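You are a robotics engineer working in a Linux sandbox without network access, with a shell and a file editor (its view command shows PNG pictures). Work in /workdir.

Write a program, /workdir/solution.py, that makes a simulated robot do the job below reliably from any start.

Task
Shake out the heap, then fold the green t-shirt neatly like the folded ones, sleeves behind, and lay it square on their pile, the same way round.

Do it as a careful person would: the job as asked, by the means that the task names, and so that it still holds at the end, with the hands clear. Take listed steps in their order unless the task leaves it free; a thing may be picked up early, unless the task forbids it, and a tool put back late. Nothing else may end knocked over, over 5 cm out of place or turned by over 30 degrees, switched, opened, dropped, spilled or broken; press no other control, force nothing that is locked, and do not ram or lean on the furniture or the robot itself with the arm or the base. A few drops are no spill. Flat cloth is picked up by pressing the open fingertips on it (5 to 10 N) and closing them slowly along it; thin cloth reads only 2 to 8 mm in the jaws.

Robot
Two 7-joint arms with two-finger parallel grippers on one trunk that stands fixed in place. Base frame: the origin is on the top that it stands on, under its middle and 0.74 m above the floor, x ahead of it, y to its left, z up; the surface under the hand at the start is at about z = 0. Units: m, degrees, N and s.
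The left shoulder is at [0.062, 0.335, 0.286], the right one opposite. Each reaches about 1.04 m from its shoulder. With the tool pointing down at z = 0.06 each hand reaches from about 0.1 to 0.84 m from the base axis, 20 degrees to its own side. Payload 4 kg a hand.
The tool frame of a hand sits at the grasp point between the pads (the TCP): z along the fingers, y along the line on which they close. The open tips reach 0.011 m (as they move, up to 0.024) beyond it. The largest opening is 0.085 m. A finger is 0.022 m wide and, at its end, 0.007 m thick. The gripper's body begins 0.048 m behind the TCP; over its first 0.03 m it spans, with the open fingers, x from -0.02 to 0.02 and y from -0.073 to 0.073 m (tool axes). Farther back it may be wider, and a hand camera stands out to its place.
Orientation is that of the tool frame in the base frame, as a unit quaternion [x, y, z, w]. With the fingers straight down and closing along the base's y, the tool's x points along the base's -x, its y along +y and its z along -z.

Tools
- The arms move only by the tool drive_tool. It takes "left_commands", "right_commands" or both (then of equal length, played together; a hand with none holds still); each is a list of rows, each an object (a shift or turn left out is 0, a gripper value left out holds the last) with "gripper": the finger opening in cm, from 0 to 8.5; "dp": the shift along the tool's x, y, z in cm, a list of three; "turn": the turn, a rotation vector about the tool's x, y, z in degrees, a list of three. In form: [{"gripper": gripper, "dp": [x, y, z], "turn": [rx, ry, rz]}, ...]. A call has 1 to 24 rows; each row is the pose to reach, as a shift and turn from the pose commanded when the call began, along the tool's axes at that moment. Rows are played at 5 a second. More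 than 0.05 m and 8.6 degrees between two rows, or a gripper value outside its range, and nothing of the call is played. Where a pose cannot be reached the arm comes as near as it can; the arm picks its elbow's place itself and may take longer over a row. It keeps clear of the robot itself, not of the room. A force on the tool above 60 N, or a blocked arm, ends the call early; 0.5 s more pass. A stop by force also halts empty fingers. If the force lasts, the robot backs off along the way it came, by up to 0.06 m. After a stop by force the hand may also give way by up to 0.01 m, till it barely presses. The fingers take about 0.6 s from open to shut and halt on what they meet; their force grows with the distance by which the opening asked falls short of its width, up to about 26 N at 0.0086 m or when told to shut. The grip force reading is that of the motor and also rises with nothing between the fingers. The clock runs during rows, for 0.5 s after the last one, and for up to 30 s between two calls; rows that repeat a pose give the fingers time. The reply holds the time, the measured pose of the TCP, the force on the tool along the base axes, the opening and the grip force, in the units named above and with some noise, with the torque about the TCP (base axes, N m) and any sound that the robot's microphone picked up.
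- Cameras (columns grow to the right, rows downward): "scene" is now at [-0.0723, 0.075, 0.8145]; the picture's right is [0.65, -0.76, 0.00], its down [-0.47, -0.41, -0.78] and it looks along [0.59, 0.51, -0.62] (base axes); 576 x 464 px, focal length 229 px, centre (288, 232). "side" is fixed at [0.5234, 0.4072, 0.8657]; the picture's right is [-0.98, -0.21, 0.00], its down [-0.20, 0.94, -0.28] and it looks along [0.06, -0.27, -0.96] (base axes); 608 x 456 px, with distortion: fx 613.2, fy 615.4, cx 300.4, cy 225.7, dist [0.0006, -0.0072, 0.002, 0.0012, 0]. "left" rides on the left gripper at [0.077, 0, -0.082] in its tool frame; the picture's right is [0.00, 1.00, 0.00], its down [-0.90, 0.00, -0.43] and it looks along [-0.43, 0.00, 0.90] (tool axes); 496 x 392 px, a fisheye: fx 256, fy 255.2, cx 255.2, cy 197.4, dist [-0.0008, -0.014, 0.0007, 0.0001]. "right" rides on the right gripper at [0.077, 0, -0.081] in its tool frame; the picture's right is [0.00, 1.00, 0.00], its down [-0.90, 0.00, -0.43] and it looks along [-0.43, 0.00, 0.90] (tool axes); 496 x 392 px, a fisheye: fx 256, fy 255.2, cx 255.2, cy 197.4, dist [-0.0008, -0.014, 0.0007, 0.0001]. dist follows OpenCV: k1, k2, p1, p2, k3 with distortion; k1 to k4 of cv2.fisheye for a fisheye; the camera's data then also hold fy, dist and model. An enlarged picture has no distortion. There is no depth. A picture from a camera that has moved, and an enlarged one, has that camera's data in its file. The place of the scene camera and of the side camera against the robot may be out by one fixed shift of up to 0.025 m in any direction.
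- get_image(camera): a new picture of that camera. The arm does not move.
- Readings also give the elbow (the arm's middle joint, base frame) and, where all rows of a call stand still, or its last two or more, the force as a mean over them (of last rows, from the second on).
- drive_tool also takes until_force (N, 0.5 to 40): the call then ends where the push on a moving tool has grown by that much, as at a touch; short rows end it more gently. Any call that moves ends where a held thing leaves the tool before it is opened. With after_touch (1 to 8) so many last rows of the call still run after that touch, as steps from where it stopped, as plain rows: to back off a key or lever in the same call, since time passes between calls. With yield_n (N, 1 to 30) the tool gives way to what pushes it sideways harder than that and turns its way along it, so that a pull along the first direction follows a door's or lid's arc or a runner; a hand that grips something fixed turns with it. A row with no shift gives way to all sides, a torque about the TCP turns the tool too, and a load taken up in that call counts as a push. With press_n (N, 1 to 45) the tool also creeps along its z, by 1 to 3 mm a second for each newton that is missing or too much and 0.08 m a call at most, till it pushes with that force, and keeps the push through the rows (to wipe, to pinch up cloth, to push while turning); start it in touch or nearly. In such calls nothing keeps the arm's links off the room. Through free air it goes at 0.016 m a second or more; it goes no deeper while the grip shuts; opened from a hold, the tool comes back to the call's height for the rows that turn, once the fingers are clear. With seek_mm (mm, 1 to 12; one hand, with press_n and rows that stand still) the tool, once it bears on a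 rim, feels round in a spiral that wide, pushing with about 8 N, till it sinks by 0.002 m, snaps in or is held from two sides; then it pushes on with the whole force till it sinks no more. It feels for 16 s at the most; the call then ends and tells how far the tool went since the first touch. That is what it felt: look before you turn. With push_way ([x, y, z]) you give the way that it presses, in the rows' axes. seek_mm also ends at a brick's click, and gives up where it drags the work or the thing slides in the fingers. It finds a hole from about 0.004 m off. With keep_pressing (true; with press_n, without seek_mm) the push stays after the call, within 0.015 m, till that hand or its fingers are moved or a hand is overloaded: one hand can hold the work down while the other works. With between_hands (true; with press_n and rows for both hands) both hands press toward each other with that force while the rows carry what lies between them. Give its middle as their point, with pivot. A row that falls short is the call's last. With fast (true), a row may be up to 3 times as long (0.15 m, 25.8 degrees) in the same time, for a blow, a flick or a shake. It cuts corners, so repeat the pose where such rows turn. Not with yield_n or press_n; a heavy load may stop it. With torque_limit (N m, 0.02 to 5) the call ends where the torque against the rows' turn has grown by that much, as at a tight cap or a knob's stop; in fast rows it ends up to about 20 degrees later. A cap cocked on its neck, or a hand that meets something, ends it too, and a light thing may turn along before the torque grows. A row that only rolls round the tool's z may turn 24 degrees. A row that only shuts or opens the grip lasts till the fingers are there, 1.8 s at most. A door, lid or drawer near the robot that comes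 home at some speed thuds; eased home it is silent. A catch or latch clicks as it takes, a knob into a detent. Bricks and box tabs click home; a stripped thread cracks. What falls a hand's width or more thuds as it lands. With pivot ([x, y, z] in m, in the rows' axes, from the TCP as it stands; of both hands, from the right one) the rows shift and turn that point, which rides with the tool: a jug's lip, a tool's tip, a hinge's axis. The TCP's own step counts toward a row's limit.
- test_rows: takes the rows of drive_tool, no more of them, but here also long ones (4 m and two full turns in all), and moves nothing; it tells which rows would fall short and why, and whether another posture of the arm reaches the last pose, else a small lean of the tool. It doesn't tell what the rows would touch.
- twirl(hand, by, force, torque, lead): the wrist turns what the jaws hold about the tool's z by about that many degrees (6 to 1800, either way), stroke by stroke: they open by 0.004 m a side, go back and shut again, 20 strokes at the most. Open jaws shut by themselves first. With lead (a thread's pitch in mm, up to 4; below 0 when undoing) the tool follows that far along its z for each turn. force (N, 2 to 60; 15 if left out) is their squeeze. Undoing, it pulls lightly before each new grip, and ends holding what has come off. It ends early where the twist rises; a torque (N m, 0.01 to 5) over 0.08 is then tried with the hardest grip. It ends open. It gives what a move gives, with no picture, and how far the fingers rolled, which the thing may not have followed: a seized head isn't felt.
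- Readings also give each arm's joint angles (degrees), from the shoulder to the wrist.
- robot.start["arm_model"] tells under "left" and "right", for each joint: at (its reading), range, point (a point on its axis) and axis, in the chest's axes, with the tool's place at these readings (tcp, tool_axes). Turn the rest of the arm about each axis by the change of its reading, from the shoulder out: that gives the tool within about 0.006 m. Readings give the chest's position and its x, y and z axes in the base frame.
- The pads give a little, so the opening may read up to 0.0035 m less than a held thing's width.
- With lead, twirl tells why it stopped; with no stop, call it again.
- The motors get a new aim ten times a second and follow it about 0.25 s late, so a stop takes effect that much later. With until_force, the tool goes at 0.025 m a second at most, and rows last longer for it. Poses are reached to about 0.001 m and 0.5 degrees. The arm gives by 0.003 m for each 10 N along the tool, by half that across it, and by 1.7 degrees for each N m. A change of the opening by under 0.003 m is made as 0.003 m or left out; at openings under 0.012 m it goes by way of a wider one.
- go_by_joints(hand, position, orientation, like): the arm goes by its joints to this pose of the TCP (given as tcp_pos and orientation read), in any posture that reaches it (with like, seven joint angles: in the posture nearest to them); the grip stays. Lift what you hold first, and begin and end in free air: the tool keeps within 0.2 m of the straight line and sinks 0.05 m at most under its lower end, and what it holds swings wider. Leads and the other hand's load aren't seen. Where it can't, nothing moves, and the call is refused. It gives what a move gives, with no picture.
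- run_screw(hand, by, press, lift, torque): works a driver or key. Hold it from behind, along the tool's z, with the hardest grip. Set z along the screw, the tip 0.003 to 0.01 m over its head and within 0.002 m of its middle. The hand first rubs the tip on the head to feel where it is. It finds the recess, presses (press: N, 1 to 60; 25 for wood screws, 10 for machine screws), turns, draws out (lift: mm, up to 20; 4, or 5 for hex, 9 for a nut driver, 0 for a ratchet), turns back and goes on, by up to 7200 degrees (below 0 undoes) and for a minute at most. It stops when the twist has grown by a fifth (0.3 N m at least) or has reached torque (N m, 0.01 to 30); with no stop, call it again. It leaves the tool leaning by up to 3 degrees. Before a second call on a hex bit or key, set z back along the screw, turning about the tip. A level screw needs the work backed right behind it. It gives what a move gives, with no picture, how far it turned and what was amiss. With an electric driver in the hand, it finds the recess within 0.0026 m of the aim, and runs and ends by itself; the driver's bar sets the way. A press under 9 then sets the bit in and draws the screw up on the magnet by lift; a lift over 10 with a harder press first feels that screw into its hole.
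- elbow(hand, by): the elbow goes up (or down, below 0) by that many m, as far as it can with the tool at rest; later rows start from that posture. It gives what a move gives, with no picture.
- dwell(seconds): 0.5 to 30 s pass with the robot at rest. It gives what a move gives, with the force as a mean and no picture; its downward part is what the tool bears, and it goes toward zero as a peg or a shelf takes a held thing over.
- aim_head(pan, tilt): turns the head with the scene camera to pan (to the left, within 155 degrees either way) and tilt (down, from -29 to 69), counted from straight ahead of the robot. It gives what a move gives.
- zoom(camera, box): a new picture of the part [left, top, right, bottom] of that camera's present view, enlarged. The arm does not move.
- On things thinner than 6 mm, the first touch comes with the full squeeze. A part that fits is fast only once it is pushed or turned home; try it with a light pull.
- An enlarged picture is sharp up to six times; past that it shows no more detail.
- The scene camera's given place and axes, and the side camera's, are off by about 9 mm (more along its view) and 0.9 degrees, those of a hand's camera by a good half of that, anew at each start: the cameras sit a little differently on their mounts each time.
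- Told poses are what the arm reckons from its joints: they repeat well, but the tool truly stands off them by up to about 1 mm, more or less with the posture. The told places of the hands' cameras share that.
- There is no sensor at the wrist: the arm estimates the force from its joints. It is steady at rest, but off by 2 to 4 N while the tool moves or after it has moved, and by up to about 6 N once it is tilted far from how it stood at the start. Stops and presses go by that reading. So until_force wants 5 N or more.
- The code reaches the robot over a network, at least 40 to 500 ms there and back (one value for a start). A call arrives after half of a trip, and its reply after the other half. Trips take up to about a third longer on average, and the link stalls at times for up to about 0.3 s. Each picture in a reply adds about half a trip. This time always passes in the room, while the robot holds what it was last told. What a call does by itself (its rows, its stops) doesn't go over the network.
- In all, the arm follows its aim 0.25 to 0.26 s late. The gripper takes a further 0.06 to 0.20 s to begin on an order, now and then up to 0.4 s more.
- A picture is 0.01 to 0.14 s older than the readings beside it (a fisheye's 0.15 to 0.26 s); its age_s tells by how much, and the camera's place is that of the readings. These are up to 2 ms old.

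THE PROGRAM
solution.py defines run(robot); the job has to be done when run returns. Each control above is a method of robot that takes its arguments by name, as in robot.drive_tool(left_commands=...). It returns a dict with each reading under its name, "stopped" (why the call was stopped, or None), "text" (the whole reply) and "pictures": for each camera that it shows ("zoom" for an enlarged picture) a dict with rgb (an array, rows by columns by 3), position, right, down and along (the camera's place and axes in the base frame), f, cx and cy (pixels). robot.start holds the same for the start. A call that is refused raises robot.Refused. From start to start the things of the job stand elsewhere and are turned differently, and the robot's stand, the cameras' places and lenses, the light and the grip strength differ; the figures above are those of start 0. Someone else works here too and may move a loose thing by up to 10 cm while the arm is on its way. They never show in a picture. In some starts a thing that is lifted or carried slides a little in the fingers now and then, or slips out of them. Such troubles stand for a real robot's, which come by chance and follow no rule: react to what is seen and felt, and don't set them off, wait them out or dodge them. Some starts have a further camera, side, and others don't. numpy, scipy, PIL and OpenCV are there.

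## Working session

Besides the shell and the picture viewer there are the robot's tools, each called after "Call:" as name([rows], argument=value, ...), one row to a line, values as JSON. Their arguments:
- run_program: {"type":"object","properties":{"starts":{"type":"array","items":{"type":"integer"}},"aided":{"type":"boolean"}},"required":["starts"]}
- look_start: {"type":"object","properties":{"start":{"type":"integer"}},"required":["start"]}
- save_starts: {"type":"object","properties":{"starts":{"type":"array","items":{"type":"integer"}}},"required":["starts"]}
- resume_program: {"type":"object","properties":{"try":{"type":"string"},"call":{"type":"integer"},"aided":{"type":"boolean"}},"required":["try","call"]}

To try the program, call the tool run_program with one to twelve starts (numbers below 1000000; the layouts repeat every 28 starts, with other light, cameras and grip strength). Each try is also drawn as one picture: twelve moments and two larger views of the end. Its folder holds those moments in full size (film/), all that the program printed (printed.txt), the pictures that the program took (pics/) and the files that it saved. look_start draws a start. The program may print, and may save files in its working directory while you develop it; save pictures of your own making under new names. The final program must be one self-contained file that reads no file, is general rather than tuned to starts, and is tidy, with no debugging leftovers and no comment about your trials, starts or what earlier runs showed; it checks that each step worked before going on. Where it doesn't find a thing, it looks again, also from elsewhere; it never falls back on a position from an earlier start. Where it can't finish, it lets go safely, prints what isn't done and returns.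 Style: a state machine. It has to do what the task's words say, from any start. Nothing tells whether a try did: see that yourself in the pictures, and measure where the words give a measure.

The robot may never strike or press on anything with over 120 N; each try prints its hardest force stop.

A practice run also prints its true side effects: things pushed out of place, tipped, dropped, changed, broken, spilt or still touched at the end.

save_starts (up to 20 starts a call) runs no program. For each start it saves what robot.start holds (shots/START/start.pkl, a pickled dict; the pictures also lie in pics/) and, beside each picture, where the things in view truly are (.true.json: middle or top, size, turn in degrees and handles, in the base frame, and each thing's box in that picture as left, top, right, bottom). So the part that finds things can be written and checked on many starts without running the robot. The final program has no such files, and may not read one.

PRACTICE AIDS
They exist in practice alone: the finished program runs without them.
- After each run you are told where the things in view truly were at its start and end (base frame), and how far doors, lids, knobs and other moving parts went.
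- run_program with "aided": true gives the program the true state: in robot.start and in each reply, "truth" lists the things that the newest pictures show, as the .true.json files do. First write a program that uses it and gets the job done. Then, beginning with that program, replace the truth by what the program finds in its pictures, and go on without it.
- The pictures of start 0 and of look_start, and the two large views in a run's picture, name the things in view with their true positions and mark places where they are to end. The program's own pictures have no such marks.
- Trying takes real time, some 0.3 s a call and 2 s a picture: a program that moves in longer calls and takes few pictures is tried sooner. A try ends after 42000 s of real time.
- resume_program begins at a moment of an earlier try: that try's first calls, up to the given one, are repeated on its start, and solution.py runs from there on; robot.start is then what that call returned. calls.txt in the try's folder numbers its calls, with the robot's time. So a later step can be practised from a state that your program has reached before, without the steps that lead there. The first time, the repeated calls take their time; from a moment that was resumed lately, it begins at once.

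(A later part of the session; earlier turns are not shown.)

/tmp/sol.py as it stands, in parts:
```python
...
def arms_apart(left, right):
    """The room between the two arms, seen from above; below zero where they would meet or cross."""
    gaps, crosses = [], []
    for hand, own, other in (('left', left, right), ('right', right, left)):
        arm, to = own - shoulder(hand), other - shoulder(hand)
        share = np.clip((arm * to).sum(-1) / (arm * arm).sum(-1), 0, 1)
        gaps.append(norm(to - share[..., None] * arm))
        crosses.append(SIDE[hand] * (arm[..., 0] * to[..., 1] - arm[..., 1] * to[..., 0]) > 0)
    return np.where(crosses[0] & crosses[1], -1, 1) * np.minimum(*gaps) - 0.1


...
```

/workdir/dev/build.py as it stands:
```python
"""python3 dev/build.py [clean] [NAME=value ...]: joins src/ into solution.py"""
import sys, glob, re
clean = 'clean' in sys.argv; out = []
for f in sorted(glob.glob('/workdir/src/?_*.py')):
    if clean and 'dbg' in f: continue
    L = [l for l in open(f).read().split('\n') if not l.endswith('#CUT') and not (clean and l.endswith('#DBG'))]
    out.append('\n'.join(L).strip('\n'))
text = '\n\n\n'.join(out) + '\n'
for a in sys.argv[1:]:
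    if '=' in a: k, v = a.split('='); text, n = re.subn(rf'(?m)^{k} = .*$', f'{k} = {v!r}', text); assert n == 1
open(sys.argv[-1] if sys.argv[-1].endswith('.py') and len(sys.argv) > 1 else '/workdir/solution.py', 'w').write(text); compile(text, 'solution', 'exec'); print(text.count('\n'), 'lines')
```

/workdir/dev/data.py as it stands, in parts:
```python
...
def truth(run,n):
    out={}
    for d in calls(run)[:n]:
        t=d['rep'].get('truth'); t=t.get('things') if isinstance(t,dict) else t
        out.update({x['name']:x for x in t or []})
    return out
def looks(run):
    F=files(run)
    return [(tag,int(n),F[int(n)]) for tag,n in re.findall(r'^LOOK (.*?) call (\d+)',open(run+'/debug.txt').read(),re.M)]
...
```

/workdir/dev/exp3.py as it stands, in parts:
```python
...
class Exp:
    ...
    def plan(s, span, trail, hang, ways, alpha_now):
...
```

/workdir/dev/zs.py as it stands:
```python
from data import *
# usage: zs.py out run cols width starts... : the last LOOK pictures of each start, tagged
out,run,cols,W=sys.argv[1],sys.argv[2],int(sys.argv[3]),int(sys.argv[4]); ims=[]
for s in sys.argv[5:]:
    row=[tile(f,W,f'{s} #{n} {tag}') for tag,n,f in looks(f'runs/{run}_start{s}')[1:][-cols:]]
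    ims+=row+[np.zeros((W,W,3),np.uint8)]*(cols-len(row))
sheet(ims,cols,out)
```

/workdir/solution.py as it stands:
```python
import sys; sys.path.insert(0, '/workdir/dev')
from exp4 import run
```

```bash
cd /workdir && sed -i 's|share = np.clip((arm \* to).sum(-1) / (arm \* arm).sum(-1), 0, 1)|share = np.clip((arm * to).sum(-1) / (norm(arm) ** 2 + 1e-9), 0, 1)|' src/c_rig.py && python3 dev/build.py /tmp/sol.py && cat > dev/dryall.sh <<'EOF'
#!/bin/bash
# usage: dryall.sh PATTERN starts...
cd /workdir; P="$1"; shift; A=(); B=(); k=0
for s in "$@"; do if (( k++ % 2 )); then B+=($s); else A+=($s); fi; done
export OMP_NUM_THREADS=1 OPENBLAS_NUM_THREADS=1
python3 dev/dry3.py "$P" "${A[@]}" > /tmp/dryA.txt 2>&1 &
python3 dev/dry3.py "$P" "${B[@]}" > /tmp/dryB.txt 2>&1; wait
cat /tmp/dryA.txt /tmp/dryB.txt
python3 - "$@" <<'PY'
import sys, cv2, numpy as np
ims=[cv2.imread(f'/tmp/dry/{s}/plan.png') for s in sys.argv[1:]]
while len(ims)%7: ims.append(ims[0]*0)
cv2.imwrite('/workdir/view/dry.png', np.vstack([np.hstack(ims[k:k+7]) for k in range(0,len(ims),7)]))
PY
EOF
chmod +x dev/dryall.sh && time dev/dryall.sh 'PLAN (tray|final)|DRAG|DIRECT|FAILED' $(seq 0 27) | cut -c1-170
```

```text
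1501 lines
== start 0
The shirt lies folded on the pile.
clock 381.7 {'survey': 1, 'fetch': 1, 'shake_out': 1, 'spread': 3, 'fold_side': 2, 'fold_hem': 1, 'fetch_tray': 1, 'stack': 1, 'return_tray': 1}
cpu 20.4
DRAG 0.057
PLAN final 0.071 [ 0.275 -0.015] 40.0 side 1 span 0.3 rooms [0.034 0.031] 0.027
PLAN final 0.071 [ 0.275 -0.015] 40.0 side 1 span 0.3 rooms [0.034 0.031] 0.027
DIRECT room -0.118 lean 44.938
PLAN tray [0.38 0.48] 271.2 [  0.058   0.018 -50.   ] [ 0.004 52.087]
DIRECT room 0.004 lean 52.058
== start 2
!!! REACH left [0.135 0.1   0.032] 0.24255504694866373 0.2362742848541766
!!! REACH left [0.133 0.098 0.045] 0.2436044117206534 0.23389727928589996
!!! REACH right [0.471 0.501 0.289] 0.7455211590999009 0.7112555866021323
!!! REACH right [0.471 0.501 0.289] 0.7455211590999009 0.7112555866021323
!!! REACH right [0.463 0.507 0.271] 0.7426193004122501 0.7135417303620872
!!! REACH right [0.456 0.514 0.254] 0.7402253276738523 0.7159235389890923
!!! REACH right [0.436 0.53  0.23 ] 0.7409065498862768 0.7226196002243398
!!! REACH right [0.417 0.547 0.205] 0.7430801638105935 0.7299557064772412
!!! REACH right [0.397 0.563 0.181] 0.7467419346445933 0.7379178668451356
!!! REACH right [0.377 0.58  0.157] 0.7518787807746605 0.7464913647476787
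!!! REACH right [0.358 0.596 0.133] 0.758469189562959 0.7556608758690486
!!! REACH right [0.338 0.613 0.109] 0.7664838652889507 0.7654105832560989
!!! REACH right [0.318 0.63  0.085] 0.775886565089883 0.7757242880702274
!!! REACH right [0.299 0.646 0.081] 0.7861464594304928 0.7860654804019473
!!! REACH right [0.281 0.662 0.077] 0.7969177912388313 0.7968897473616249
!!! REACH right [0.281 0.662 0.077] 0.7969177912388313 0.7968897473616249
!!! REACH right [0.281 0.662 0.077] 0.7968780305661823 0.7968497341174758
!!! REACH right [0.281 0.662 0.077] 0.7968780305661823 0.7968497341174758
!!! REACH right [0.28  0.66  0.075] 0.7704883201550147 0.7701192473702012
!!! REACH right [0.28  0.658 0.072] 0.7495117910030435 0.7473080711382745
!!! REACH right [0.278 0.66  0.086] 0.7497610020659417 0.7484620892875543
!!! REACH right [0.276 0.661 0.099] 0.7502552114365048 0.7496229281151091
!!! REACH right [0.274 0.663 0.112] 0.750993931098636 0.7507905562160482
!!! REACH right [0.274 0.663 0.162] 0.7515405255181954 0.7508377456641279
!!! REACH right [0.274 0.663 0.172] 0.75203925143166 0.7508377456641279
The shirt lies folded on the pile.
clock 249.5 {'survey': 1, 'shake_out': 1, 'spread': 1, 'fold_side': 2, 'fold_hem': 1, 'fetch_tray': 1, 'stack': 1}
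cpu 15.1
PLAN final 0.026 [0.26  0.015] 50.0 side 1 span 0.298 rooms [0.005 0.017] 0.008
DIRECT room -0.083 lean 45.698
PLAN tray [0.29  0.525] 280.4 [  0.047   0.032 -40.   ] [-0.01  51.603]
== start 4
!!! REACH right [0.262 0.527 0.152] 0.7364771431259677 0.7249471194667094
!!! REACH right [0.248 0.545 0.131] 0.7467865589721342 0.738952452693778
!!! REACH right [0.234 0.563 0.109] 0.7477559229335283 0.7434812985829407
!!! REACH right [0.22  0.581 0.088] 0.7604042694676707 0.7581962542753368
!!! REACH right [0.205 0.6   0.083] 0.7662582509376237 0.7648305422376175
!!! REACH right [0.189 0.619 0.079] 0.7728960532359039 0.7720925750563222
!!! REACH right [0.189 0.619 0.079] 0.7728960532359039 0.7720925750563222
!!! REACH right [0.19  0.619 0.079] 0.772911611850805 0.772109408997952
!!! REACH right [0.19  0.619 0.079] 0.772911611850805 0.772109408997952
!!! REACH right [0.19  0.619 0.079] 0.772911611850805 0.772109408997952
!!! REACH right [0.188 0.621 0.092] 0.772186895123107 0.7708051934681903
!!! REACH right [0.186 0.623 0.105] 0.7716493951479922 0.76953346667925
!!! REACH right [0.184 0.625 0.118] 0.7712983278011972 0.7682946894964238
!!! REACH right [0.184 0.625 0.168] 0.7772588047697631 0.7682448006718124
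!!! REACH right [0.184 0.625 0.178] 0.7788400719244091 0.7682448006718124
The shirt lies folded on the pile.
clock 235.8 {'survey': 1, 'shake_out': 1, 'spread': 1, 'fold_side': 2, 'fold_hem': 1, 'fetch_tray': 1, 'stack': 1}
cpu 10.8
PLAN final 0.028 [0.275 0.   ] 50.0 side 1 span 0.299 rooms [0.011 0.009] 0.01
DIRECT room -0.091 lean 40.278
PLAN tray [0.245 0.525] 288.4 [ -0.043   0.048 -20.   ] [-0.027 50.683]
== start 6
!!! REACH right [ 0.117 -0.113  0.032] 0.23339647905542055 0.2268396114414119
!!! REACH right [ 0.115 -0.112  0.045] 0.23412409205206794 0.22394466257266668
!!! REACH right [ 0.112 -0.111  0.059] 0.2356475249962171 0.22107144087368788
!!! REACH right [ 0.11  -0.11   0.072] 0.23794435965282928 0.21822132559973517
!!! REACH right [ 0.117 -0.113  0.032] 0.23340112730683082 0.2268443933481602
!!! REACH right [ 0.115 -0.112  0.045] 0.23412866800255572 0.2239494278707151
!!! REACH right [ 0.112 -0.111  0.059] 0.2356520197669734 0.2210761879211764
!!! REACH right [ 0.11  -0.11   0.072] 0.23794876576491455 0.21822605270566717
!!! REACH right [ 0.117 -0.113  0.032] 0.23340112730683082 0.2268443933481602
!!! REACH right [ 0.115 -0.112  0.045] 0.23412866800255572 0.2239494278707151
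!!! REACH right [ 0.112 -0.111  0.059] 0.2356520197669734 0.2210761879211764
!!! REACH right [ 0.11  -0.11   0.072] 0.23794876576491455 0.21822605270566717
!!! REACH right [ 0.117 -0.113  0.032] 0.23340112730683082 0.2268443933481602
!!! REACH right [ 0.115 -0.112  0.045] 0.23412866800255572 0.2239494278707151
!!! REACH right [ 0.112 -0.111  0.059] 0.2356520197669734 0.2210761879211764
!!! REACH right [ 0.11  -0.11   0.072] 0.23794876576491455 0.21822605270566717
!!! REACH right [ 0.117 -0.113  0.032] 0.23340112730683082 0.2268443933481602
!!! REACH right [ 0.115 -0.112  0.045] 0.23412866800255572 0.2239494278707151
!!! REACH right [ 0.112 -0.111  0.059] 0.2356520197669734 0.2210761879211764
!!! REACH right [ 0.11  -0.11   0.072] 0.23794876576491455 0.21822605270566717
Not done: the shirt is not folded and not on the pile.
clock 477.7 {'survey': 1, 'shake_out': 5, 'spread': 10, 'fetch': 4}
cpu 23.8
PLAN final -0.082 [0.215 0.   ] -35.0 side 1 span 0.299 rooms [-0.001 -0.015] -0.002
DRAG 0.077
PLAN final -0.082 [0.215 0.   ] -35.0 side 1 span 0.299 rooms [-0.001 -0.015] -0.002
DRAG 0.077
PLAN final -0.082 [0.215 0.   ] -35.0 side 1 span 0.299 rooms [-0.001 -0.015] -0.002
DRAG 0.077
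PLAN final -0.082 [0.215 0.   ] -35.0 side 1 span 0.299 rooms [-0.001 -0.015] -0.002
DRAG 0.077
PLAN final -0.082 [0.215 0.   ] -35.0 side 1 span 0.299 rooms [-0.001 -0.015] -0.002
== start 8
!!! REACH right [ 0.117 -0.113  0.032] 0.23319631423121873 0.2266338140405371
!!! REACH right [ 0.115 -0.112  0.045] 0.23392648024701107 0.22373983873440556
!!! REACH right [ 0.113 -0.111  0.059] 0.23545260952812266 0.22086772584220649
!!! REACH right [ 0.11  -0.109  0.072] 0.23775223646937305 0.21801885785519062
!!! REACH right [ 0.117 -0.113  0.032] 0.2335222514289005 0.22696897315382877
!!! REACH right [ 0.115 -0.112  0.045] 0.2342488456650011 0.22407445669573453
!!! REACH right [ 0.112 -0.111  0.059] 0.2357710039573256 0.2212016061113276
!!! REACH right [ 0.11  -0.11   0.072] 0.23806633721358972 0.21835179855669062
!!! REACH right [ 0.117 -0.113  0.032] 0.2335222514289005 0.22696897315382877
!!! REACH right [ 0.115 -0.112  0.045] 0.2342488456650011 0.22407445669573453
!!! REACH right [ 0.112 -0.111  0.059] 0.2357710039573256 0.2212016061113276
!!! REACH right [ 0.11  -0.11   0.072] 0.23806633721358972 0.21835179855669062
The shirt lies folded on the pile.
clock 463.4 {'survey': 1, 'shake_out': 3, 'spread': 5, 'fetch': 2, 'fold_side': 2, 'fold_hem': 1, 'fetch_tray': 1, 'stack': 1, 'return_tray': 1}
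cpu 23.8
PLAN final -0.041 [0.215 0.   ] -35.0 side 1 span 0.298 rooms [-0.001 -0.005] -0.002
DRAG 0.068
PLAN final -0.041 [0.215 0.   ] -35.0 side 1 span 0.299 rooms [-0.001 -0.005] -0.002
DRAG 0.068
PLAN final -0.041 [0.215 0.   ] -35.0 side 1 span 0.299 rooms [-0.001 -0.005] -0.002
DIRECT room -0.034 lean 25.032
PLAN tray [0.53 0.15] 200.0 [  0.042   0.035 -70.   ] [ 0.02 12.  ]
DIRECT room 0.02 lean 12.0
== start 10
shake_out: the cloth is out of the right arm's reach
The shirt lies folded on the pile.
clock 295.0 {'survey': 1, 'shake_out': 2, 'fetch': 1, 'spread': 1, 'fold_side': 2, 'fold_hem': 1, 'fetch_tray': 1, 'stack': 1, 'return_tray': 1}
cpu 16.4
FAILED shake_out the cloth is out of the right arm's reach
DRAG 0.061
PLAN final 0.056 [ 0.32  -0.105] 55.0 side 1 span 0.3 rooms [0.031 0.017] 0.021
DIRECT room -0.132 lean 37.011
PLAN tray [0.41  0.435] 274.4 [ -0.036   0.081 -50.   ] [ 0.008 47.048]
DIRECT room 0.008 lean 46.999
== start 12
!!! REACH left [0.147 0.101 0.064] 0.2423380511002696 0.22680095571116107
The shirt lies folded on the pile.
clock 445.2 {'survey': 1, 'fetch': 1, 'shake_out': 1, 'spread': 4, 'fold_side': 2, 'fold_hem': 1, 'fetch_tray': 1, 'stack': 1, 'return_tray': 1}
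cpu 28.5
DRAG 0.059
PLAN final 0.012 [0.29 0.15] -65.0 side 1 span 0.299 rooms [0.005 0.005] 0.005
PLAN final 0.012 [0.29 0.15] -65.0 side 1 span 0.299 rooms [0.005 0.005] 0.005
PLAN final 0.012 [0.29 0.15] -65.0 side -1 span 0.299 rooms [0.005 0.005] 0.005
PLAN final 0.012 [0.29 0.15] -65.0 side -1 span 0.299 rooms [0.005 0.005] 0.005
DIRECT room -0.064 lean 15.956
PLAN tray [ 0.62  -0.345] 182.4 [ -0.016   0.095 -40.   ] [ 0.013 31.704]
DIRECT room 0.012 lean 31.727
== start 14
!!! REACH left [0.128 0.104 0.032] 0.23861712099623356 0.23225441234285202
!!! REACH left [0.126 0.102 0.045] 0.23996216839043724 0.23012521687423168
!!! REACH left [0.125 0.1   0.059] 0.24204749225718483 0.22801303430242248
!!! REACH left [0.123 0.098 0.072] 0.24484730396434165 0.225918826932931
!!! REACH right [0.497 0.498 0.284] 0.748837298288391 0.7176951967526751
!!! REACH right [0.497 0.524 0.287] 0.7735127367512468 0.741887194501244
!!! REACH right [0.497 0.549 0.29 ] 0.7973945458286406 0.765367619451704
!!! REACH right [0.497 0.549 0.29 ] 0.7973945458286406 0.765367619451704
!!! REACH right [0.49  0.556 0.273] 0.7954335884071678 0.7682846979191784
!!! REACH right [0.483 0.563 0.255] 0.7939562054046752 0.771289203176506
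!!! REACH right [0.465 0.581 0.231] 0.796619550819298 0.7796448798992024
!!! REACH right [0.446 0.599 0.206] 0.8007071934128506 0.7885915740900039
!!! REACH right [0.427 0.617 0.182] 0.8062051622891814 0.7981144570655302
!!! REACH right [0.409 0.635 0.158] 0.81309230967532 0.8081982938757647
!!! REACH right [0.39  0.653 0.133] 0.8213408807305664 0.8188275405497449
!!! REACH right [0.372 0.671 0.109] 0.8309172219557078 0.8299864361109903
!!! REACH right [0.353 0.69  0.085] 0.8417825885546922 0.8416590886388939
!!! REACH right [0.335 0.707 0.081] 0.853215834309471 0.8531592261214377
!!! REACH right [0.318 0.724 0.077] 0.8651071425303294 0.865091334799694
!!! REACH right [0.318 0.724 0.077] 0.8651071425303294 0.865091334799694
!!! REACH right [0.318 0.724 0.077] 0.8650926881169066 0.8650766690941479
!!! REACH right [0.318 0.724 0.077] 0.8650926881169066 0.8650766690941479
!!! REACH right [0.317 0.722 0.075] 0.8409391133632004 0.8406336410001863
!!! REACH right [0.317 0.721 0.072] 0.8211738818620529 0.8194525845725014
!!! REACH right [0.316 0.72  0.07 ] 0.8063740810520392 0.8017979027950476
!!! REACH right [0.316 0.719 0.068] 0.7970050741588897 0.7878902352993858
!!! REACH right [0.316 0.718 0.065] 0.7933775554467178 0.7779036997792135
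!!! REACH right [0.314 0.72  0.078] 0.7920372482898149 0.7783881364872896
!!! REACH right [0.312 0.721 0.091] 0.7908608337184482 0.7789229665259794
!!! REACH right [0.31  0.723 0.104] 0.7898488691728652 0.7795083268362869
!!! REACH right [0.31  0.723 0.153] 0.7826961173399187 0.7776343454753627
!!! REACH right [0.31  0.723 0.163] 0.7813899219431417 0.7761458152333506
The shirt lies folded on the pile.
clock 263.9 {'survey': 1, 'fetch': 1, 'shake_out': 1, 'spread': 1, 'fold_side': 2, 'fold_hem': 1, 'fetch_tray': 1, 'stack': 1}
cpu 15.9
DRAG 0.054
PLAN final -0.061 [0.26 0.03] 55.0 side 1 span 0.299 rooms [-0.008  0.005] 0.0
DIRECT room -0.148 lean 46.04
PLAN tray [0.26 0.54] 286.0 [  0.119   0.024 -30.   ] [-0.021 50.981]
== start 16
The shirt lies folded on the pile.
clock 312.7 {'survey': 1, 'shake_out': 1, 'spread': 3, 'fold_side': 2, 'fold_hem': 1, 'fetch_tray': 1, 'stack': 1}
cpu 17.2
PLAN final -0.185 [0.275 0.18 ] -60.0 side 1 span 0.3 rooms [ 0.016 -0.045] 0.0
PLAN final -0.185 [0.275 0.18 ] -60.0 side -1 span 0.299 rooms [ 0.016 -0.045] 0.0
PLAN final -0.185 [0.275 0.18 ] -60.0 side -1 span 0.299 rooms [ 0.016 -0.045] 0.0
DIRECT room -0.082 lean 12.0
PLAN tray [ 0.608 -0.194] 231.6 [0. 0. 0.] [-0.082 12.   ]
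== start 18
!!! REACH right [ 0.12  -0.139  0.036] 0.2421715980001113 0.2354460658395856
!!! REACH right [ 0.104 -0.128  0.032] 0.2282376960560138 0.22164345856032294
!!! REACH right [ 0.104 -0.128  0.032] 0.2282376960560138 0.22164345856032294
!!! REACH right [ 0.104 -0.128  0.032] 0.2282825770721836 0.2216802280251821
!!! REACH right [ 0.104 -0.128  0.032] 0.2282825770721836 0.2216802280251821
!!! REACH right [ 0.092 -0.119  0.032] 0.22477987934739246 0.21797655517319453
!!! REACH right [ 0.09  -0.118  0.045] 0.22613112803254745 0.21558279672974168
!!! REACH right [ 0.088 -0.116  0.059] 0.2282884519411869 0.21321044725846788
!!! REACH right [ 0.086 -0.115  0.072] 0.23122195477345617 0.21086075123297637
!!! REACH right [ 0.12  -0.139  0.036] 0.2421756139412094 0.23545042710429492
!!! REACH right [ 0.104 -0.128  0.032] 0.2282416910927527 0.22164764455145272
!!! REACH right [ 0.104 -0.128  0.032] 0.2282416910927527 0.22164764455145272
!!! REACH right [ 0.104 -0.128  0.032] 0.22829007767359344 0.22168801894770382
!!! REACH right [ 0.104 -0.128  0.032] 0.22829007767359344 0.22168801894770382
!!! REACH right [ 0.092 -0.119  0.032] 0.22478719652407114 0.21798409604055832
!!! REACH right [ 0.09  -0.118  0.045] 0.2261383073940971 0.2155902918798399
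!!! REACH right [ 0.088 -0.116  0.059] 0.22829548002818859 0.21321789369536925
!!! REACH right [ 0.086 -0.115  0.072] 0.23122882096942396 0.21086814589322495
!!! REACH right [ 0.12  -0.139  0.036] 0.2421756139412094 0.23545042710429492
!!! REACH right [ 0.104 -0.128  0.032] 0.2282416910927527 0.22164764455145272
!!! REACH right [ 0.104 -0.128  0.032] 0.2282416910927527 0.22164764455145272
!!! REACH right [ 0.104 -0.128  0.032] 0.22829007767359344 0.22168801894770382
!!! REACH right [ 0.104 -0.128  0.032] 0.22829007767359344 0.22168801894770382
!!! REACH right [ 0.092 -0.119  0.032] 0.22478719652407114 0.21798409604055832
!!! REACH right [ 0.09  -0.118  0.045] 0.2261383073940971 0.2155902918798399
!!! REACH right [ 0.088 -0.116  0.059] 0.22829548002818859 0.21321789369536925
!!! REACH right [ 0.086 -0.115  0.072] 0.23122882096942396 0.21086814589322495
!!! REACH right [ 0.12  -0.139  0.036] 0.2421756139412094 0.23545042710429492
!!! REACH right [ 0.104 -0.128  0.032] 0.2282416910927527 0.22164764455145272
!!! REACH right [ 0.104 -0.128  0.032] 0.2282416910927527 0.22164764455145272
!!! REACH right [ 0.104 -0.128  0.032] 0.22829007767359344 0.22168801894770382
!!! REACH right [ 0.104 -0.128  0.032] 0.22829007767359344 0.22168801894770382
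!!! REACH right [ 0.092 -0.119  0.032] 0.22478719652407114 0.21798409604055832
< truncated lines 230-424 >
...0.002
DRAG 0.068
PLAN final -0.143 [0.215 0.   ] -35.0 side 1 span 0.298 rooms [-0.015 -0.005] -0.002
DIRECT room -0.037 lean 24.882
PLAN tray [0.515 0.165] 203.2 [  0.037   0.034 -70.   ] [ 0.015 12.   ]
DIRECT room 0.014 lean 12.0
== start 9
!!! REACH right [ 0.117 -0.113  0.032] 0.23314536123548033 0.22658146490025918
!!! REACH right [ 0.115 -0.112  0.045] 0.23387650472122953 0.223688243603333
!!! REACH right [ 0.113 -0.111  0.059] 0.2354035814357965 0.22081692656116775
!!! REACH right [ 0.11  -0.109  0.072] 0.2377041125631113 0.21796889697654467
!!! REACH right [ 0.117 -0.113  0.032] 0.23351968992629088 0.2269663377225279
!!! REACH right [ 0.115 -0.112  0.045] 0.23424632403896659 0.22407183039363252
!!! REACH right [ 0.112 -0.111  0.059] 0.23576852709577414 0.2211989898423735
!!! REACH right [ 0.11  -0.11   0.072] 0.23806390923367782 0.21834919325185795
!!! REACH right [ 0.117 -0.113  0.032] 0.23351968992629088 0.2269663377225279
!!! REACH right [ 0.115 -0.112  0.045] 0.23424632403896659 0.22407183039363252
!!! REACH right [ 0.112 -0.111  0.059] 0.23576852709577414 0.2211989898423735
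!!! REACH right [ 0.11  -0.11   0.072] 0.23806390923367782 0.21834919325185795
!!! REACH right [ 0.117 -0.113  0.032] 0.23351968992629088 0.2269663377225279
!!! REACH right [ 0.115 -0.112  0.045] 0.23424632403896659 0.22407183039363252
!!! REACH right [ 0.112 -0.111  0.059] 0.23576852709577414 0.2211989898423735
!!! REACH right [ 0.11  -0.11   0.072] 0.23806390923367782 0.21834919325185795
!!! REACH right [ 0.117 -0.113  0.032] 0.23351968992629088 0.2269663377225279
!!! REACH right [ 0.115 -0.112  0.045] 0.23424632403896659 0.22407183039363252
!!! REACH right [ 0.112 -0.111  0.059] 0.23576852709577414 0.2211989898423735
!!! REACH right [ 0.11  -0.11   0.072] 0.23806390923367782 0.21834919325185795
Not done: the shirt is not folded and not on the pile.
clock 482.1 {'survey': 1, 'shake_out': 5, 'spread': 10, 'fetch': 4}
cpu 26.9
PLAN final -0.021 [0.215 0.   ] -35.0 side 1 span 0.298 rooms [-0.003  0.005] -0.002
DRAG 0.069
PLAN final -0.021 [0.215 0.   ] -35.0 side 1 span 0.299 rooms [-0.003  0.005] -0.002
DRAG 0.069
PLAN final -0.021 [0.215 0.   ] -35.0 side 1 span 0.299 rooms [-0.003  0.005] -0.002
DRAG 0.069
PLAN final -0.021 [0.215 0.   ] -35.0 side 1 span 0.299 rooms [-0.003  0.005] -0.002
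DRAG 0.069
PLAN final -0.021 [0.215 0.   ] -35.0 side 1 span 0.299 rooms [-0.003  0.005] -0.002
== start 11
!!! REACH left [0.135 0.1   0.032] 0.24287314832362653 0.2365961483552964
!!! REACH left [0.133 0.098 0.045] 0.2439193920958833 0.2342177397279734
!!! REACH right [0.51  0.492 0.287] 0.7497556447013469 0.717755956123994
!!! REACH right [0.511 0.517 0.291] 0.7742547660328529 0.7417698685860272
!!! REACH right [0.511 0.517 0.291] 0.7742547660328529 0.7417698685860272
!!! REACH right [0.504 0.525 0.273] 0.7731481714515522 0.7456986967995427
!!! REACH right [0.498 0.533 0.255] 0.7725465702283524 0.7497099982199531
!!! REACH right [0.485 0.551 0.234] 0.7769574109022838 0.759330236971351
!!! REACH right [0.471 0.569 0.213] 0.7824919116168909 0.7693771721582903
!!! REACH right [0.457 0.587 0.191] 0.7891319551741853 0.7798385940909586
!!! REACH right [0.443 0.605 0.17 ] 0.7968551736099465 0.79070228606379
!!! REACH right [0.429 0.623 0.149] 0.8056354211256032 0.8019560705973916
!!! REACH right [0.415 0.641 0.127] 0.8154432926471631 0.8135878512965481
!!! REACH right [0.401 0.659 0.106] 0.8262466667677882 0.8255856503596201
!!! REACH right [0.387 0.678 0.085] 0.8380112531785908 0.8379376418360847
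!!! REACH right [0.372 0.697 0.08 ] 0.8516530273271316 0.8516285908630985
!!! REACH right [0.356 0.717 0.076] 0.8657047322896861 0.865702869144349
!!! REACH right [0.356 0.717 0.076] 0.8657047322896861 0.865702869144349
!!! REACH right [0.356 0.717 0.076] 0.8657252941350507 0.8657234676455366
!!! REACH right [0.356 0.717 0.076] 0.8657252941350507 0.8657234676455366
!!! REACH right [0.356 0.715 0.074] 0.8420378664559809 0.8416233927890738
!!! REACH right [0.355 0.714 0.072] 0.8227965901915795 0.8208116113964641
!!! REACH right [0.355 0.712 0.07 ] 0.8085663721782741 0.8035481013674802
!!! REACH right [0.355 0.711 0.067] 0.7997960641631896 0.7900488723588897
!!! REACH right [0.354 0.711 0.065] 0.7967766645246013 0.7804832577654178
!!! REACH right [0.353 0.713 0.078] 0.7956580545970576 0.7812377244752562
!!! REACH right [0.351 0.715 0.091] 0.7947031232945947 0.7820421260173753
!!! REACH right [0.349 0.717 0.104] 0.7939123449238641 0.7828965866273895
!!! REACH right [0.349 0.717 0.153] 0.786720854718751 0.7811765160495868
!!! REACH right [0.349 0.717 0.163] 0.7855984871420796 0.7811765160495868
The shirt lies folded on the pile.
clock 256.1 {'survey': 1, 'fetch': 1, 'shake_out': 1, 'spread': 1, 'fold_side': 2, 'fold_hem': 1, 'fetch_tray': 1, 'stack': 1}
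cpu 13.9
DRAG 0.056
PLAN final 0.026 [0.26  0.015] 50.0 side 1 span 0.299 rooms [0.005 0.017] 0.008
DIRECT room -0.149 lean 46.847
PLAN tray [0.29 0.54] 278.0 [  0.108   0.037 -30.   ] [-0.021 52.09 ]
== start 13
!!! REACH right [0.293 0.588 0.104] 0.7347095701236955 0.7337131788927418
!!! REACH right [0.291 0.59  0.117] 0.7368998020460173 0.7350921001114398
!!! REACH right [0.291 0.59  0.177] 0.7341820659390615 0.7268638197751778
The shirt lies folded on the pile.
clock 241.4 {'survey': 1, 'shake_out': 1, 'spread': 1, 'fold_side': 2, 'fold_hem': 1, 'fetch_tray': 1, 'stack': 1}
cpu 15.8
PLAN final 0.036 [ 0.32 -0.06] 60.0 side 1 span 0.299 rooms [0.011 0.017] 0.01
DIRECT room -0.082 lean 46.475
PLAN tray [0.32 0.48] 272.4 [ -0.001   0.032 -40.   ] [-0.008 48.643]
== start 15
shake_out: the cloth is out of the right arm's reach
shake_out: the cloth is out of the right arm's reach
!!! REACH right [0.561 0.315 0.033] 0.7371981410525105 0.7368020357693303
!!! REACH right [0.561 0.315 0.033] 0.7372353291074027 0.7368383684903721
!!! REACH right [0.561 0.315 0.033] 0.7372353291074027 0.7368383684903721
!!! REACH right [0.561 0.315 0.033] 0.7372353291074027 0.7368383684903721
!!! REACH right [0.561 0.315 0.033] 0.7372353291074027 0.7368383684903721
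Not done: the shirt is not folded and not on the pile.
clock 573.1 {'survey': 1, 'shake_out': 7, 'spread': 10, 'fetch': 4}
cpu 42.6
FAILED shake_out the cloth is out of the right arm's reach
FAILED shake_out the cloth is out of the right arm's reach
PLAN final -0.045 [0.275 0.   ] 55.0 side 1 span 0.298 rooms [-0.001 -0.009] 0.0
DRAG 0.067
PLAN final -0.045 [0.275 0.   ] 55.0 side 1 span 0.298 rooms [-0.001 -0.009] 0.0
DRAG 0.067
PLAN final -0.045 [0.275 0.   ] 55.0 side 1 span 0.298 rooms [-0.001 -0.009] 0.0
DRAG 0.067
PLAN final -0.045 [0.275 0.   ] 55.0 side 1 span 0.298 rooms [-0.001 -0.009] 0.0
DRAG 0.067
PLAN final -0.045 [0.275 0.   ] 55.0 side 1 span 0.298 rooms [-0.001 -0.009] 0.0
== start 17
The shirt lies folded on the pile.
clock 291.1 {'survey': 1, 'shake_out': 1, 'spread': 1, 'fold_side': 2, 'fold_hem': 1, 'fetch_tray': 1, 'stack': 1, 'return_tray': 1}
cpu 15.5
PLAN final 0.071 [ 0.275 -0.015] 40.0 side 1 span 0.299 rooms [0.034 0.037] 0.027
DIRECT room -0.087 lean 46.172
PLAN tray [0.38 0.48] 269.2 [  0.001   0.179 -50.   ] [ 0.004 52.453]
DIRECT room 0.004 lean 52.396
== start 19
!!! REACH right [0.527 0.473 0.286] 0.7455338625542556 0.7123987159731872
!!! REACH right [0.526 0.497 0.289] 0.766750813091532 0.7332939441094221
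!!! REACH right [0.526 0.497 0.289] 0.766750813091532 0.7332939441094221
!!! REACH right [0.518 0.504 0.272] 0.7639757946856935 0.7355729032970132
!!! REACH right [0.511 0.51  0.254] 0.761695883447209 0.7379454720571792
!!! REACH right [0.492 0.528 0.23 ] 0.7625047866470038 0.7446302062166558
!!! REACH right [0.474 0.546 0.206] 0.7647774337279183 0.7519456983155136
!!! REACH right [0.455 0.563 0.182] 0.7685090832028793 0.7598785006500788
!!! REACH right [0.436 0.581 0.157] 0.7736867476952559 0.7684144684037746
!!! REACH right [0.417 0.599 0.133] 0.7802895841932019 0.777538869254112
!!! REACH right [0.398 0.616 0.109] 0.7882894898015117 0.7872364905845777
!!! REACH right [0.379 0.634 0.085] 0.7976518643689221 0.7974917429299925
!!! REACH right [0.362 0.651 0.081] 0.8078187839983524 0.8077381468160792
!!! REACH right [0.344 0.668 0.077] 0.8184884160177625 0.818459897848528
!!! REACH right [0.344 0.668 0.077] 0.8184884160177625 0.818459897848528
!!! REACH right [0.344 0.668 0.077] 0.8185386317141498 0.818509954121781
!!! REACH right [0.344 0.668 0.077] 0.8185386317141498 0.818509954121781
!!! REACH right [0.343 0.666 0.075] 0.794184303283443 0.7939078651193527
!!! REACH right [0.343 0.665 0.073] 0.7742579847200788 0.7725550370422464
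!!! REACH right [0.342 0.663 0.07 ] 0.7593652353121783 0.7547179113972671
!!! REACH right [0.342 0.662 0.068] 0.7499960776014324 0.7406192875016411
!!! REACH right [0.342 0.662 0.065] 0.7464768213855402 0.7304355427653996
!!! REACH right [0.34  0.664 0.078] 0.7449007395888382 0.7307717137437231
!!! REACH right [0.338 0.665 0.091] 0.7434953310480081 0.7311588182304751
!!! REACH right [0.336 0.667 0.104] 0.7422613402682394 0.7315970035520987
!!! REACH right [0.336 0.667 0.154] 0.7348143001279063 0.7296660413158708
!!! REACH right [0.336 0.667 0.163] 0.733452728326817 0.7281142466856473
The shirt lies folded on the pile.
clock 274.2 {'survey': 1, 'fetch': 1, 'shake_out': 1, 'spread': 1, 'fold_side': 2, 'fold_hem': 1, 'fetch_tray': 1, 'stack': 1}
cpu 16.9
DRAG 0.06
PLAN final 0.055 [0.26 0.  ] 45.0 side 1 span 0.299 rooms [0.016 0.023] 0.016
DIRECT room -0.101 lean 45.661
PLAN tray [0.32 0.51] 277.2 [  0.079   0.027 -40.   ] [-0.005 51.792]
== start 21
!!! REACH right [ 0.123 -0.119  0.032] 0.24085565782125978 0.2345891859973314
!!! REACH right [ 0.12  -0.117  0.045] 0.24162490225507835 0.23183683447784673
!!! REACH right [ 0.118 -0.116  0.059] 0.24317471530375348 0.22910277456739253
!!! REACH right [ 0.122 -0.118  0.044] 0.24228713564808468 0.2329494852491858
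!!! REACH right [ 0.122 -0.119  0.064] 0.2377746116365231 0.22134061624008092
!!! REACH right [ 0.123 -0.133  0.036] 0.2410248743895665 0.23404782482964304
!!! REACH right [ 0.108 -0.121  0.032] 0.22821340666557385 0.2215430160984695
!!! REACH right [ 0.108 -0.121  0.032] 0.22821340666557385 0.2215430160984695
!!! REACH right [ 0.108 -0.121  0.032] 0.22825264207145177 0.22157938293345864
!!! REACH right [ 0.108 -0.121  0.032] 0.22825264207145177 0.22157938293345864
!!! REACH right [ 0.097 -0.111  0.032] 0.2255646046713752 0.21879288705163322
!!! REACH right [ 0.095 -0.109  0.045] 0.22701965898019918 0.21655647643949255
!!! REACH right [ 0.093 -0.108  0.059] 0.22926044766884385 0.21434098644452806
!!! REACH right [ 0.091 -0.106  0.072] 0.23225696465841678 0.21214755418385206
!!! REACH right [ 0.123 -0.119  0.032] 0.24074801788884995 0.23447758948372097
!!! REACH right [ 0.121 -0.117  0.045] 0.24151822519321658 0.23172478365463245
!!! REACH right [ 0.118 -0.116  0.059] 0.24306920160837103 0.228990325481691
!!! REACH right [ 0.122 -0.118  0.044] 0.24228713564808468 0.2329494852491858
!!! REACH right [ 0.122 -0.119  0.064] 0.2377746116365231 0.22134061624008092
!!! REACH right [ 0.123 -0.133  0.036] 0.2410248743895665 0.23404782482964304
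!!! REACH right [ 0.108 -0.121  0.032] 0.22821340666557385 0.2215430160984695
!!! REACH right [ 0.108 -0.121  0.032] 0.22821340666557385 0.2215430160984695
!!! REACH right [ 0.108 -0.121  0.032] 0.22825264207145177 0.22157938293345864
!!! REACH right [ 0.108 -0.121  0.032] 0.22825264207145177 0.22157938293345864
!!! REACH right [ 0.097 -0.111  0.032] 0.2255646046713752 0.21879288705163322
!!! REACH right [ 0.095 -0.109  0.045] 0.22701965898019918 0.21655647643949255
!!! REACH right [ 0.093 -0.108  0.059] 0.22926044766884385 0.21434098644452806
!!! REACH right [ 0.091 -0.106  0.072] 0.23225696465841678 0.21214755418385206
!!! REACH right [ 0.123 -0.119  0.032] 0.24074801788884995 0.23447758948372097
!!! REACH right [ 0.121 -0.117  0.045] 0.24151822519321658 0.23172478365463245
!!! REACH right [ 0.118 -0.116  0.059] 0.24306920160837103 0.228990325481691
Not done: the shirt is not folded and not on the pile.
clock 451.3 {'survey': 1, 'shake_out': 3, 'spread': 10, 'fetch': 2}
cpu 22.3
PLAN final -0.102 [ 0.23  -0.015] -40.0 side 1 span 0.299 rooms [-0.013  0.005] -0.008
PLAN final -0.108 [ 0.215 -0.015] -45.0 side 1 span 0.301 rooms [-0.013  0.005] -0.014
DRAG 0.072
PLAN final -0.102 [ 0.23  -0.015] -40.0 side 1 span 0.298 rooms [-0.013  0.005] -0.008
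PLAN final -0.108 [ 0.215 -0.015] -45.0 side 1 span 0.301 rooms [-0.013  0.005] -0.014
DRAG 0.072
PLAN final -0.102 [ 0.23  -0.015] -40.0 side 1 span 0.298 rooms [-0.013  0.005] -0.008
== start 23
!!! REACH right [0.279 0.577 0.082] 0.7381147071817726 0.737345172894973
!!! REACH right [0.261 0.593 0.078] 0.749479008734802 0.7489148708578444
!!! REACH right [0.261 0.593 0.078] 0.749479008734802 0.7489148708578444
!!! REACH right [0.261 0.593 0.078] 0.7495246353079059 0.7489598994795178
!!! REACH right [0.261 0.593 0.078] 0.7495246353079059 0.7489598994795178
!!! REACH right [0.261 0.593 0.078] 0.7495246353079059 0.7489598994795178
!!! REACH right [0.259 0.595 0.092] 0.7513791943107148 0.7501805952897402
!!! REACH right [0.257 0.597 0.105] 0.7534746088159613 0.7514087717696609
!!! REACH right [0.255 0.599 0.118] 0.7558088755733758 0.752644392298072
!!! REACH right [0.254 0.598 0.168] 0.752119135879087 0.7438051570186801
!!! REACH right [0.254 0.598 0.178] 0.7536667884162281 0.7438051570186801
The shirt lies folded on the pile.
clock 251.3 {'survey': 1, 'fetch': 1, 'shake_out': 1, 'spread': 1, 'fold_side': 2, 'fold_hem': 1, 'fetch_tray': 1, 'stack': 1}
cpu 12.8
DRAG 0.058
PLAN final 0.008 [ 0.305 -0.045] 60.0 side 1 span 0.299 rooms [0.005 0.005] 0.003
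DIRECT room -0.101 lean 42.008
PLAN tray [0.305 0.495] 278.4 [ -0.011   0.036 -40.   ] [-0.008 51.686]
== start 25
The shirt lies folded on the pile.
clock 284.2 {'survey': 1, 'shake_out': 1, 'spread': 1, 'fold_side': 2, 'fold_hem': 1, 'fetch_tray': 1, 'stack': 1, 'return_tray': 1}
cpu 14.9
PLAN final 0.018 [0.245 0.   ] -35.0 side 1 span 0.298 rooms [0.005 0.009] 0.008
DIRECT room -0.044 lean 29.961
PLAN tray [0.41  0.165] 255.2 [  0.188   0.027 -20.   ] [ 0.013 11.039]
DIRECT room 0.013 lean 11.019
== start 27
!!! REACH left [0.152 0.116 0.039] 0.24226213388039342 0.2349821191207599
!!! REACH left [0.15  0.115 0.041] 0.24136208372512488 0.23263170717887602
!!! REACH left [0.147 0.114 0.044] 0.2445494432371703 0.23545626925052984
The shirt lies folded on the pile.
clock 382.9 {'survey': 1, 'shake_out': 1, 'spread': 4, 'fold_side': 2, 'fold_hem': 1, 'fetch_tray': 1, 'stack': 1}
cpu 22.3
PLAN final -0.087 [0.29  0.165] -65.0 side 1 span 0.299 rooms [ 0.01  -0.023] 0.005
PLAN final -0.087 [0.29  0.165] -65.0 side 1 span 0.299 rooms [ 0.01  -0.023] 0.005
PLAN final -0.087 [0.29  0.165] -65.0 side -1 span 0.299 rooms [ 0.01  -0.023] 0.005
PLAN final -0.087 [0.29  0.165] -65.0 side -1 span 0.299 rooms [ 0.01  -0.023] 0.005
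DIRECT room -0.069 lean 12.0
PLAN tray [ 0.632 -0.234] 223.2 [0. 0. 0.] [-0.069 12.   ]
real	4m43.183s
user	8m31.319s
sys	0m22.849s
```

View /workdir/view/dry.png

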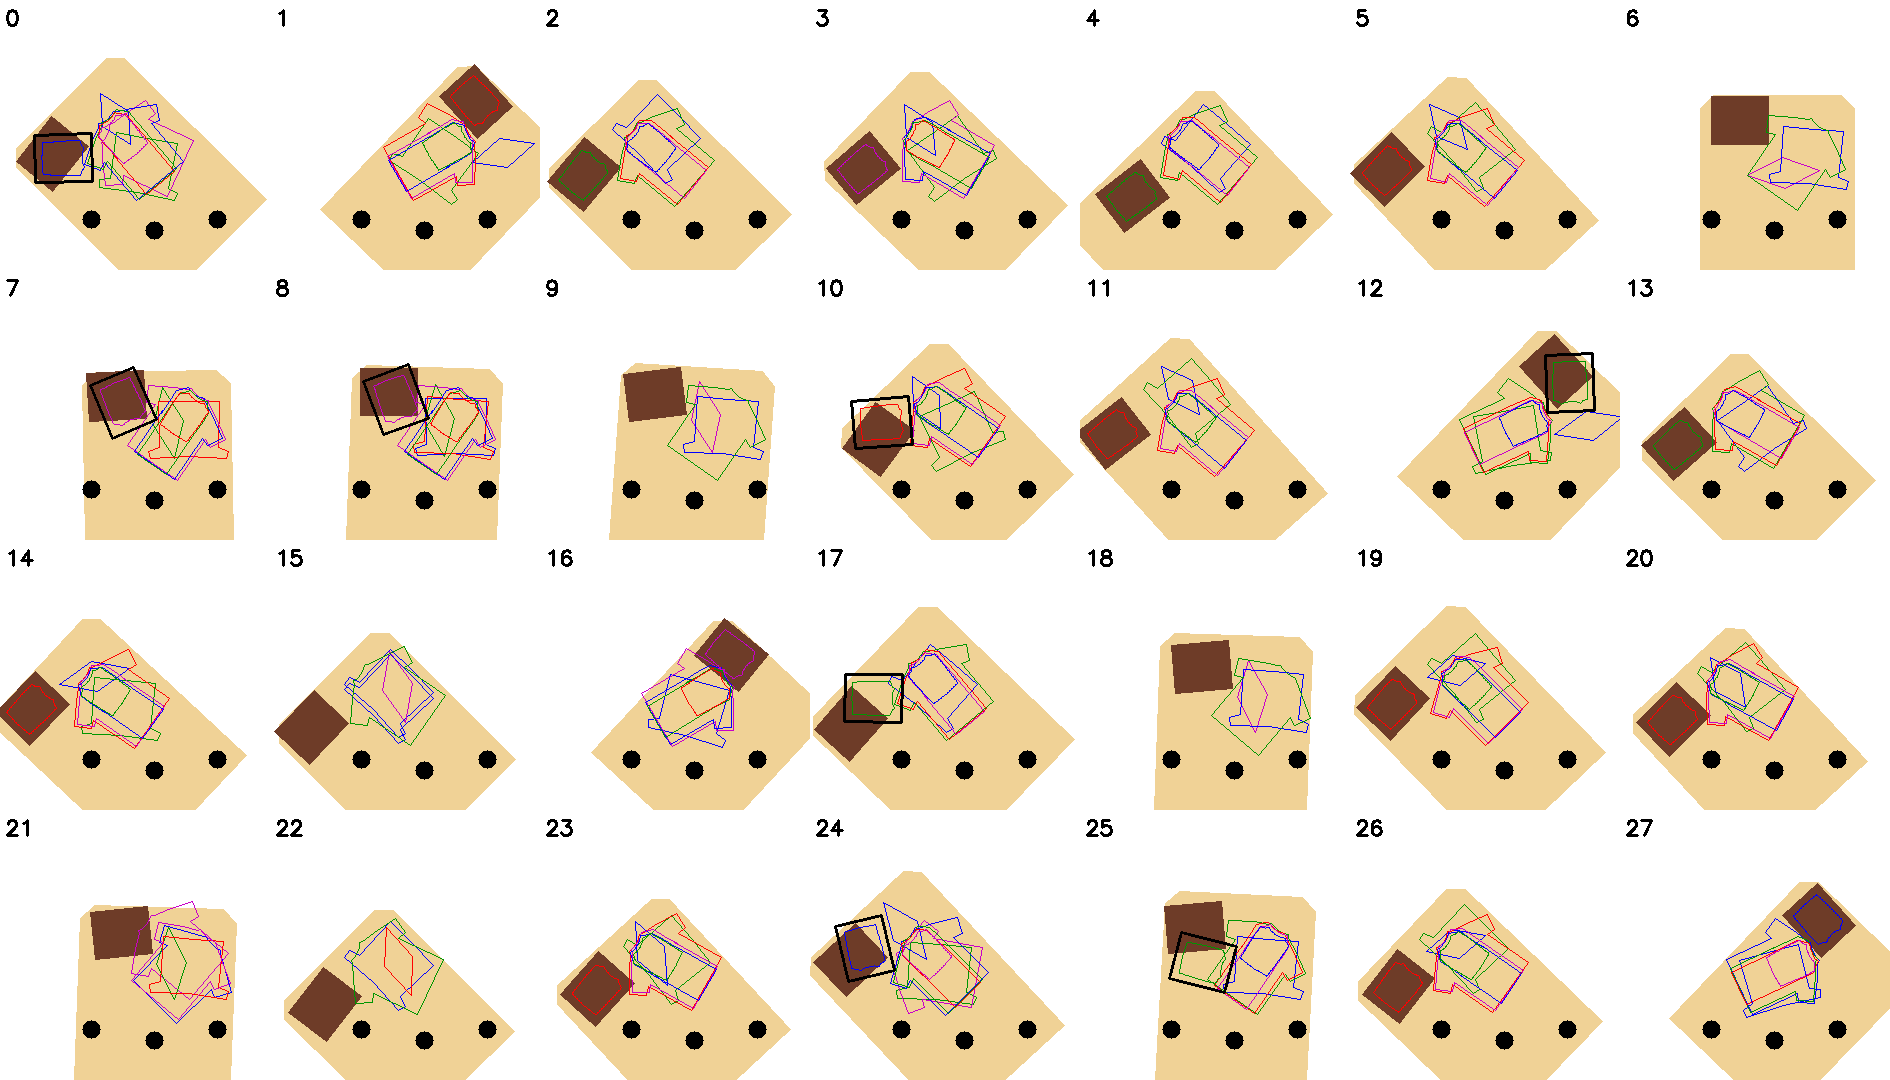

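```bash
cd /workdir && python3 - <<'EOF'
import sys; sys.path.insert(0,'dev')
from data import *
for s in (0,1,2,6,7,8,9,11,14,19,24,27):
    run=f'runs/011_start{s}'; out=[]
    for tag,n,f in looks(run):
        t=truth(run,n).get('green t-shirt',{})
        out.append(f"{tag}#{n}:{t.get('top_z')}")
    print(s,' | '.join(out[-5:]))
print(truth('runs/011_start0',200)['folded yellow t-shirt'])
print([k for k in truth('runs/011_start0',200)])
EOF
python3 dev/zs.py view/a.jpg 011 4 330 0 2 7 11
```

```text
0 inspect#48:0.03 | inspect#60:0.028 | side fold#69:0.034 | side fold#78:0.04 | hem fold#90:0.04
1 inspect#52:0.026 | side fold#61:0.033 | side fold#70:0.031 | inspect#74:0.031 | inspect#86:0.028
2 inspect#38:0.024 | side fold#47:0.038 | side fold#56:0.036 | inspect#60:0.036 | inspect#72:0.031
6 inspect#7:0.111 | inspect#19:0.026 | inspect#28:0.026 | inspect#39:0.025 | inspect#43:0.025
7 side fold#48:0.031 | side fold#57:0.035 | hem fold#69:0.048 | one hand flip on pile#80:0.107 | slide on pile#88:0.097
8 side fold#48:0.032 | side fold#57:0.044 | hem fold#69:0.043 | one hand flip on pile#80:0.106 | slide on pile#88:0.106
9 side fold#48:0.027 | side fold#57:0.041 | hem fold#69:0.043 | one hand flip on pile#80:0.103 | slide on pile#88:0.099
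11 side fold#78:0.039 | hem fold#90:0.045 | table flip#101:0.041 | one hand on pile#111:0.105 | slide on pile#119:0.105
14 side fold#57:0.038 | side fold#66:0.041 | hem fold#78:0.045 | one hand flip on pile#88:0.102 | after tray#95:0.102
19 inspect#7:0.111 | inspect#15:0.083 | inspect#27:0.031 | inspect#36:0.031 | inspect#48:0.026
24 side fold#69:0.025 | side fold#78:0.043 | hem fold#90:0.055 | table flip#101:0.044 | one hand on pile#111:0.088
27 side fold#49:0.034 | side fold#58:0.038 | inspect#64:0.038 | inspect#74:0.036 | inspect#86:0.038
{'name': 'folded yellow t-shirt', 'centre': [0.403, 0.537, 0.037], 'size': [0.189, 0.229, 0.021], 'yaw': -129.0, 'tilt': 0, 'foot_top_z': [0.027, 0.048]}
['green t-shirt', 'folded yellow t-shirt', 'folded red t-shirt', 'laundry tray']
```

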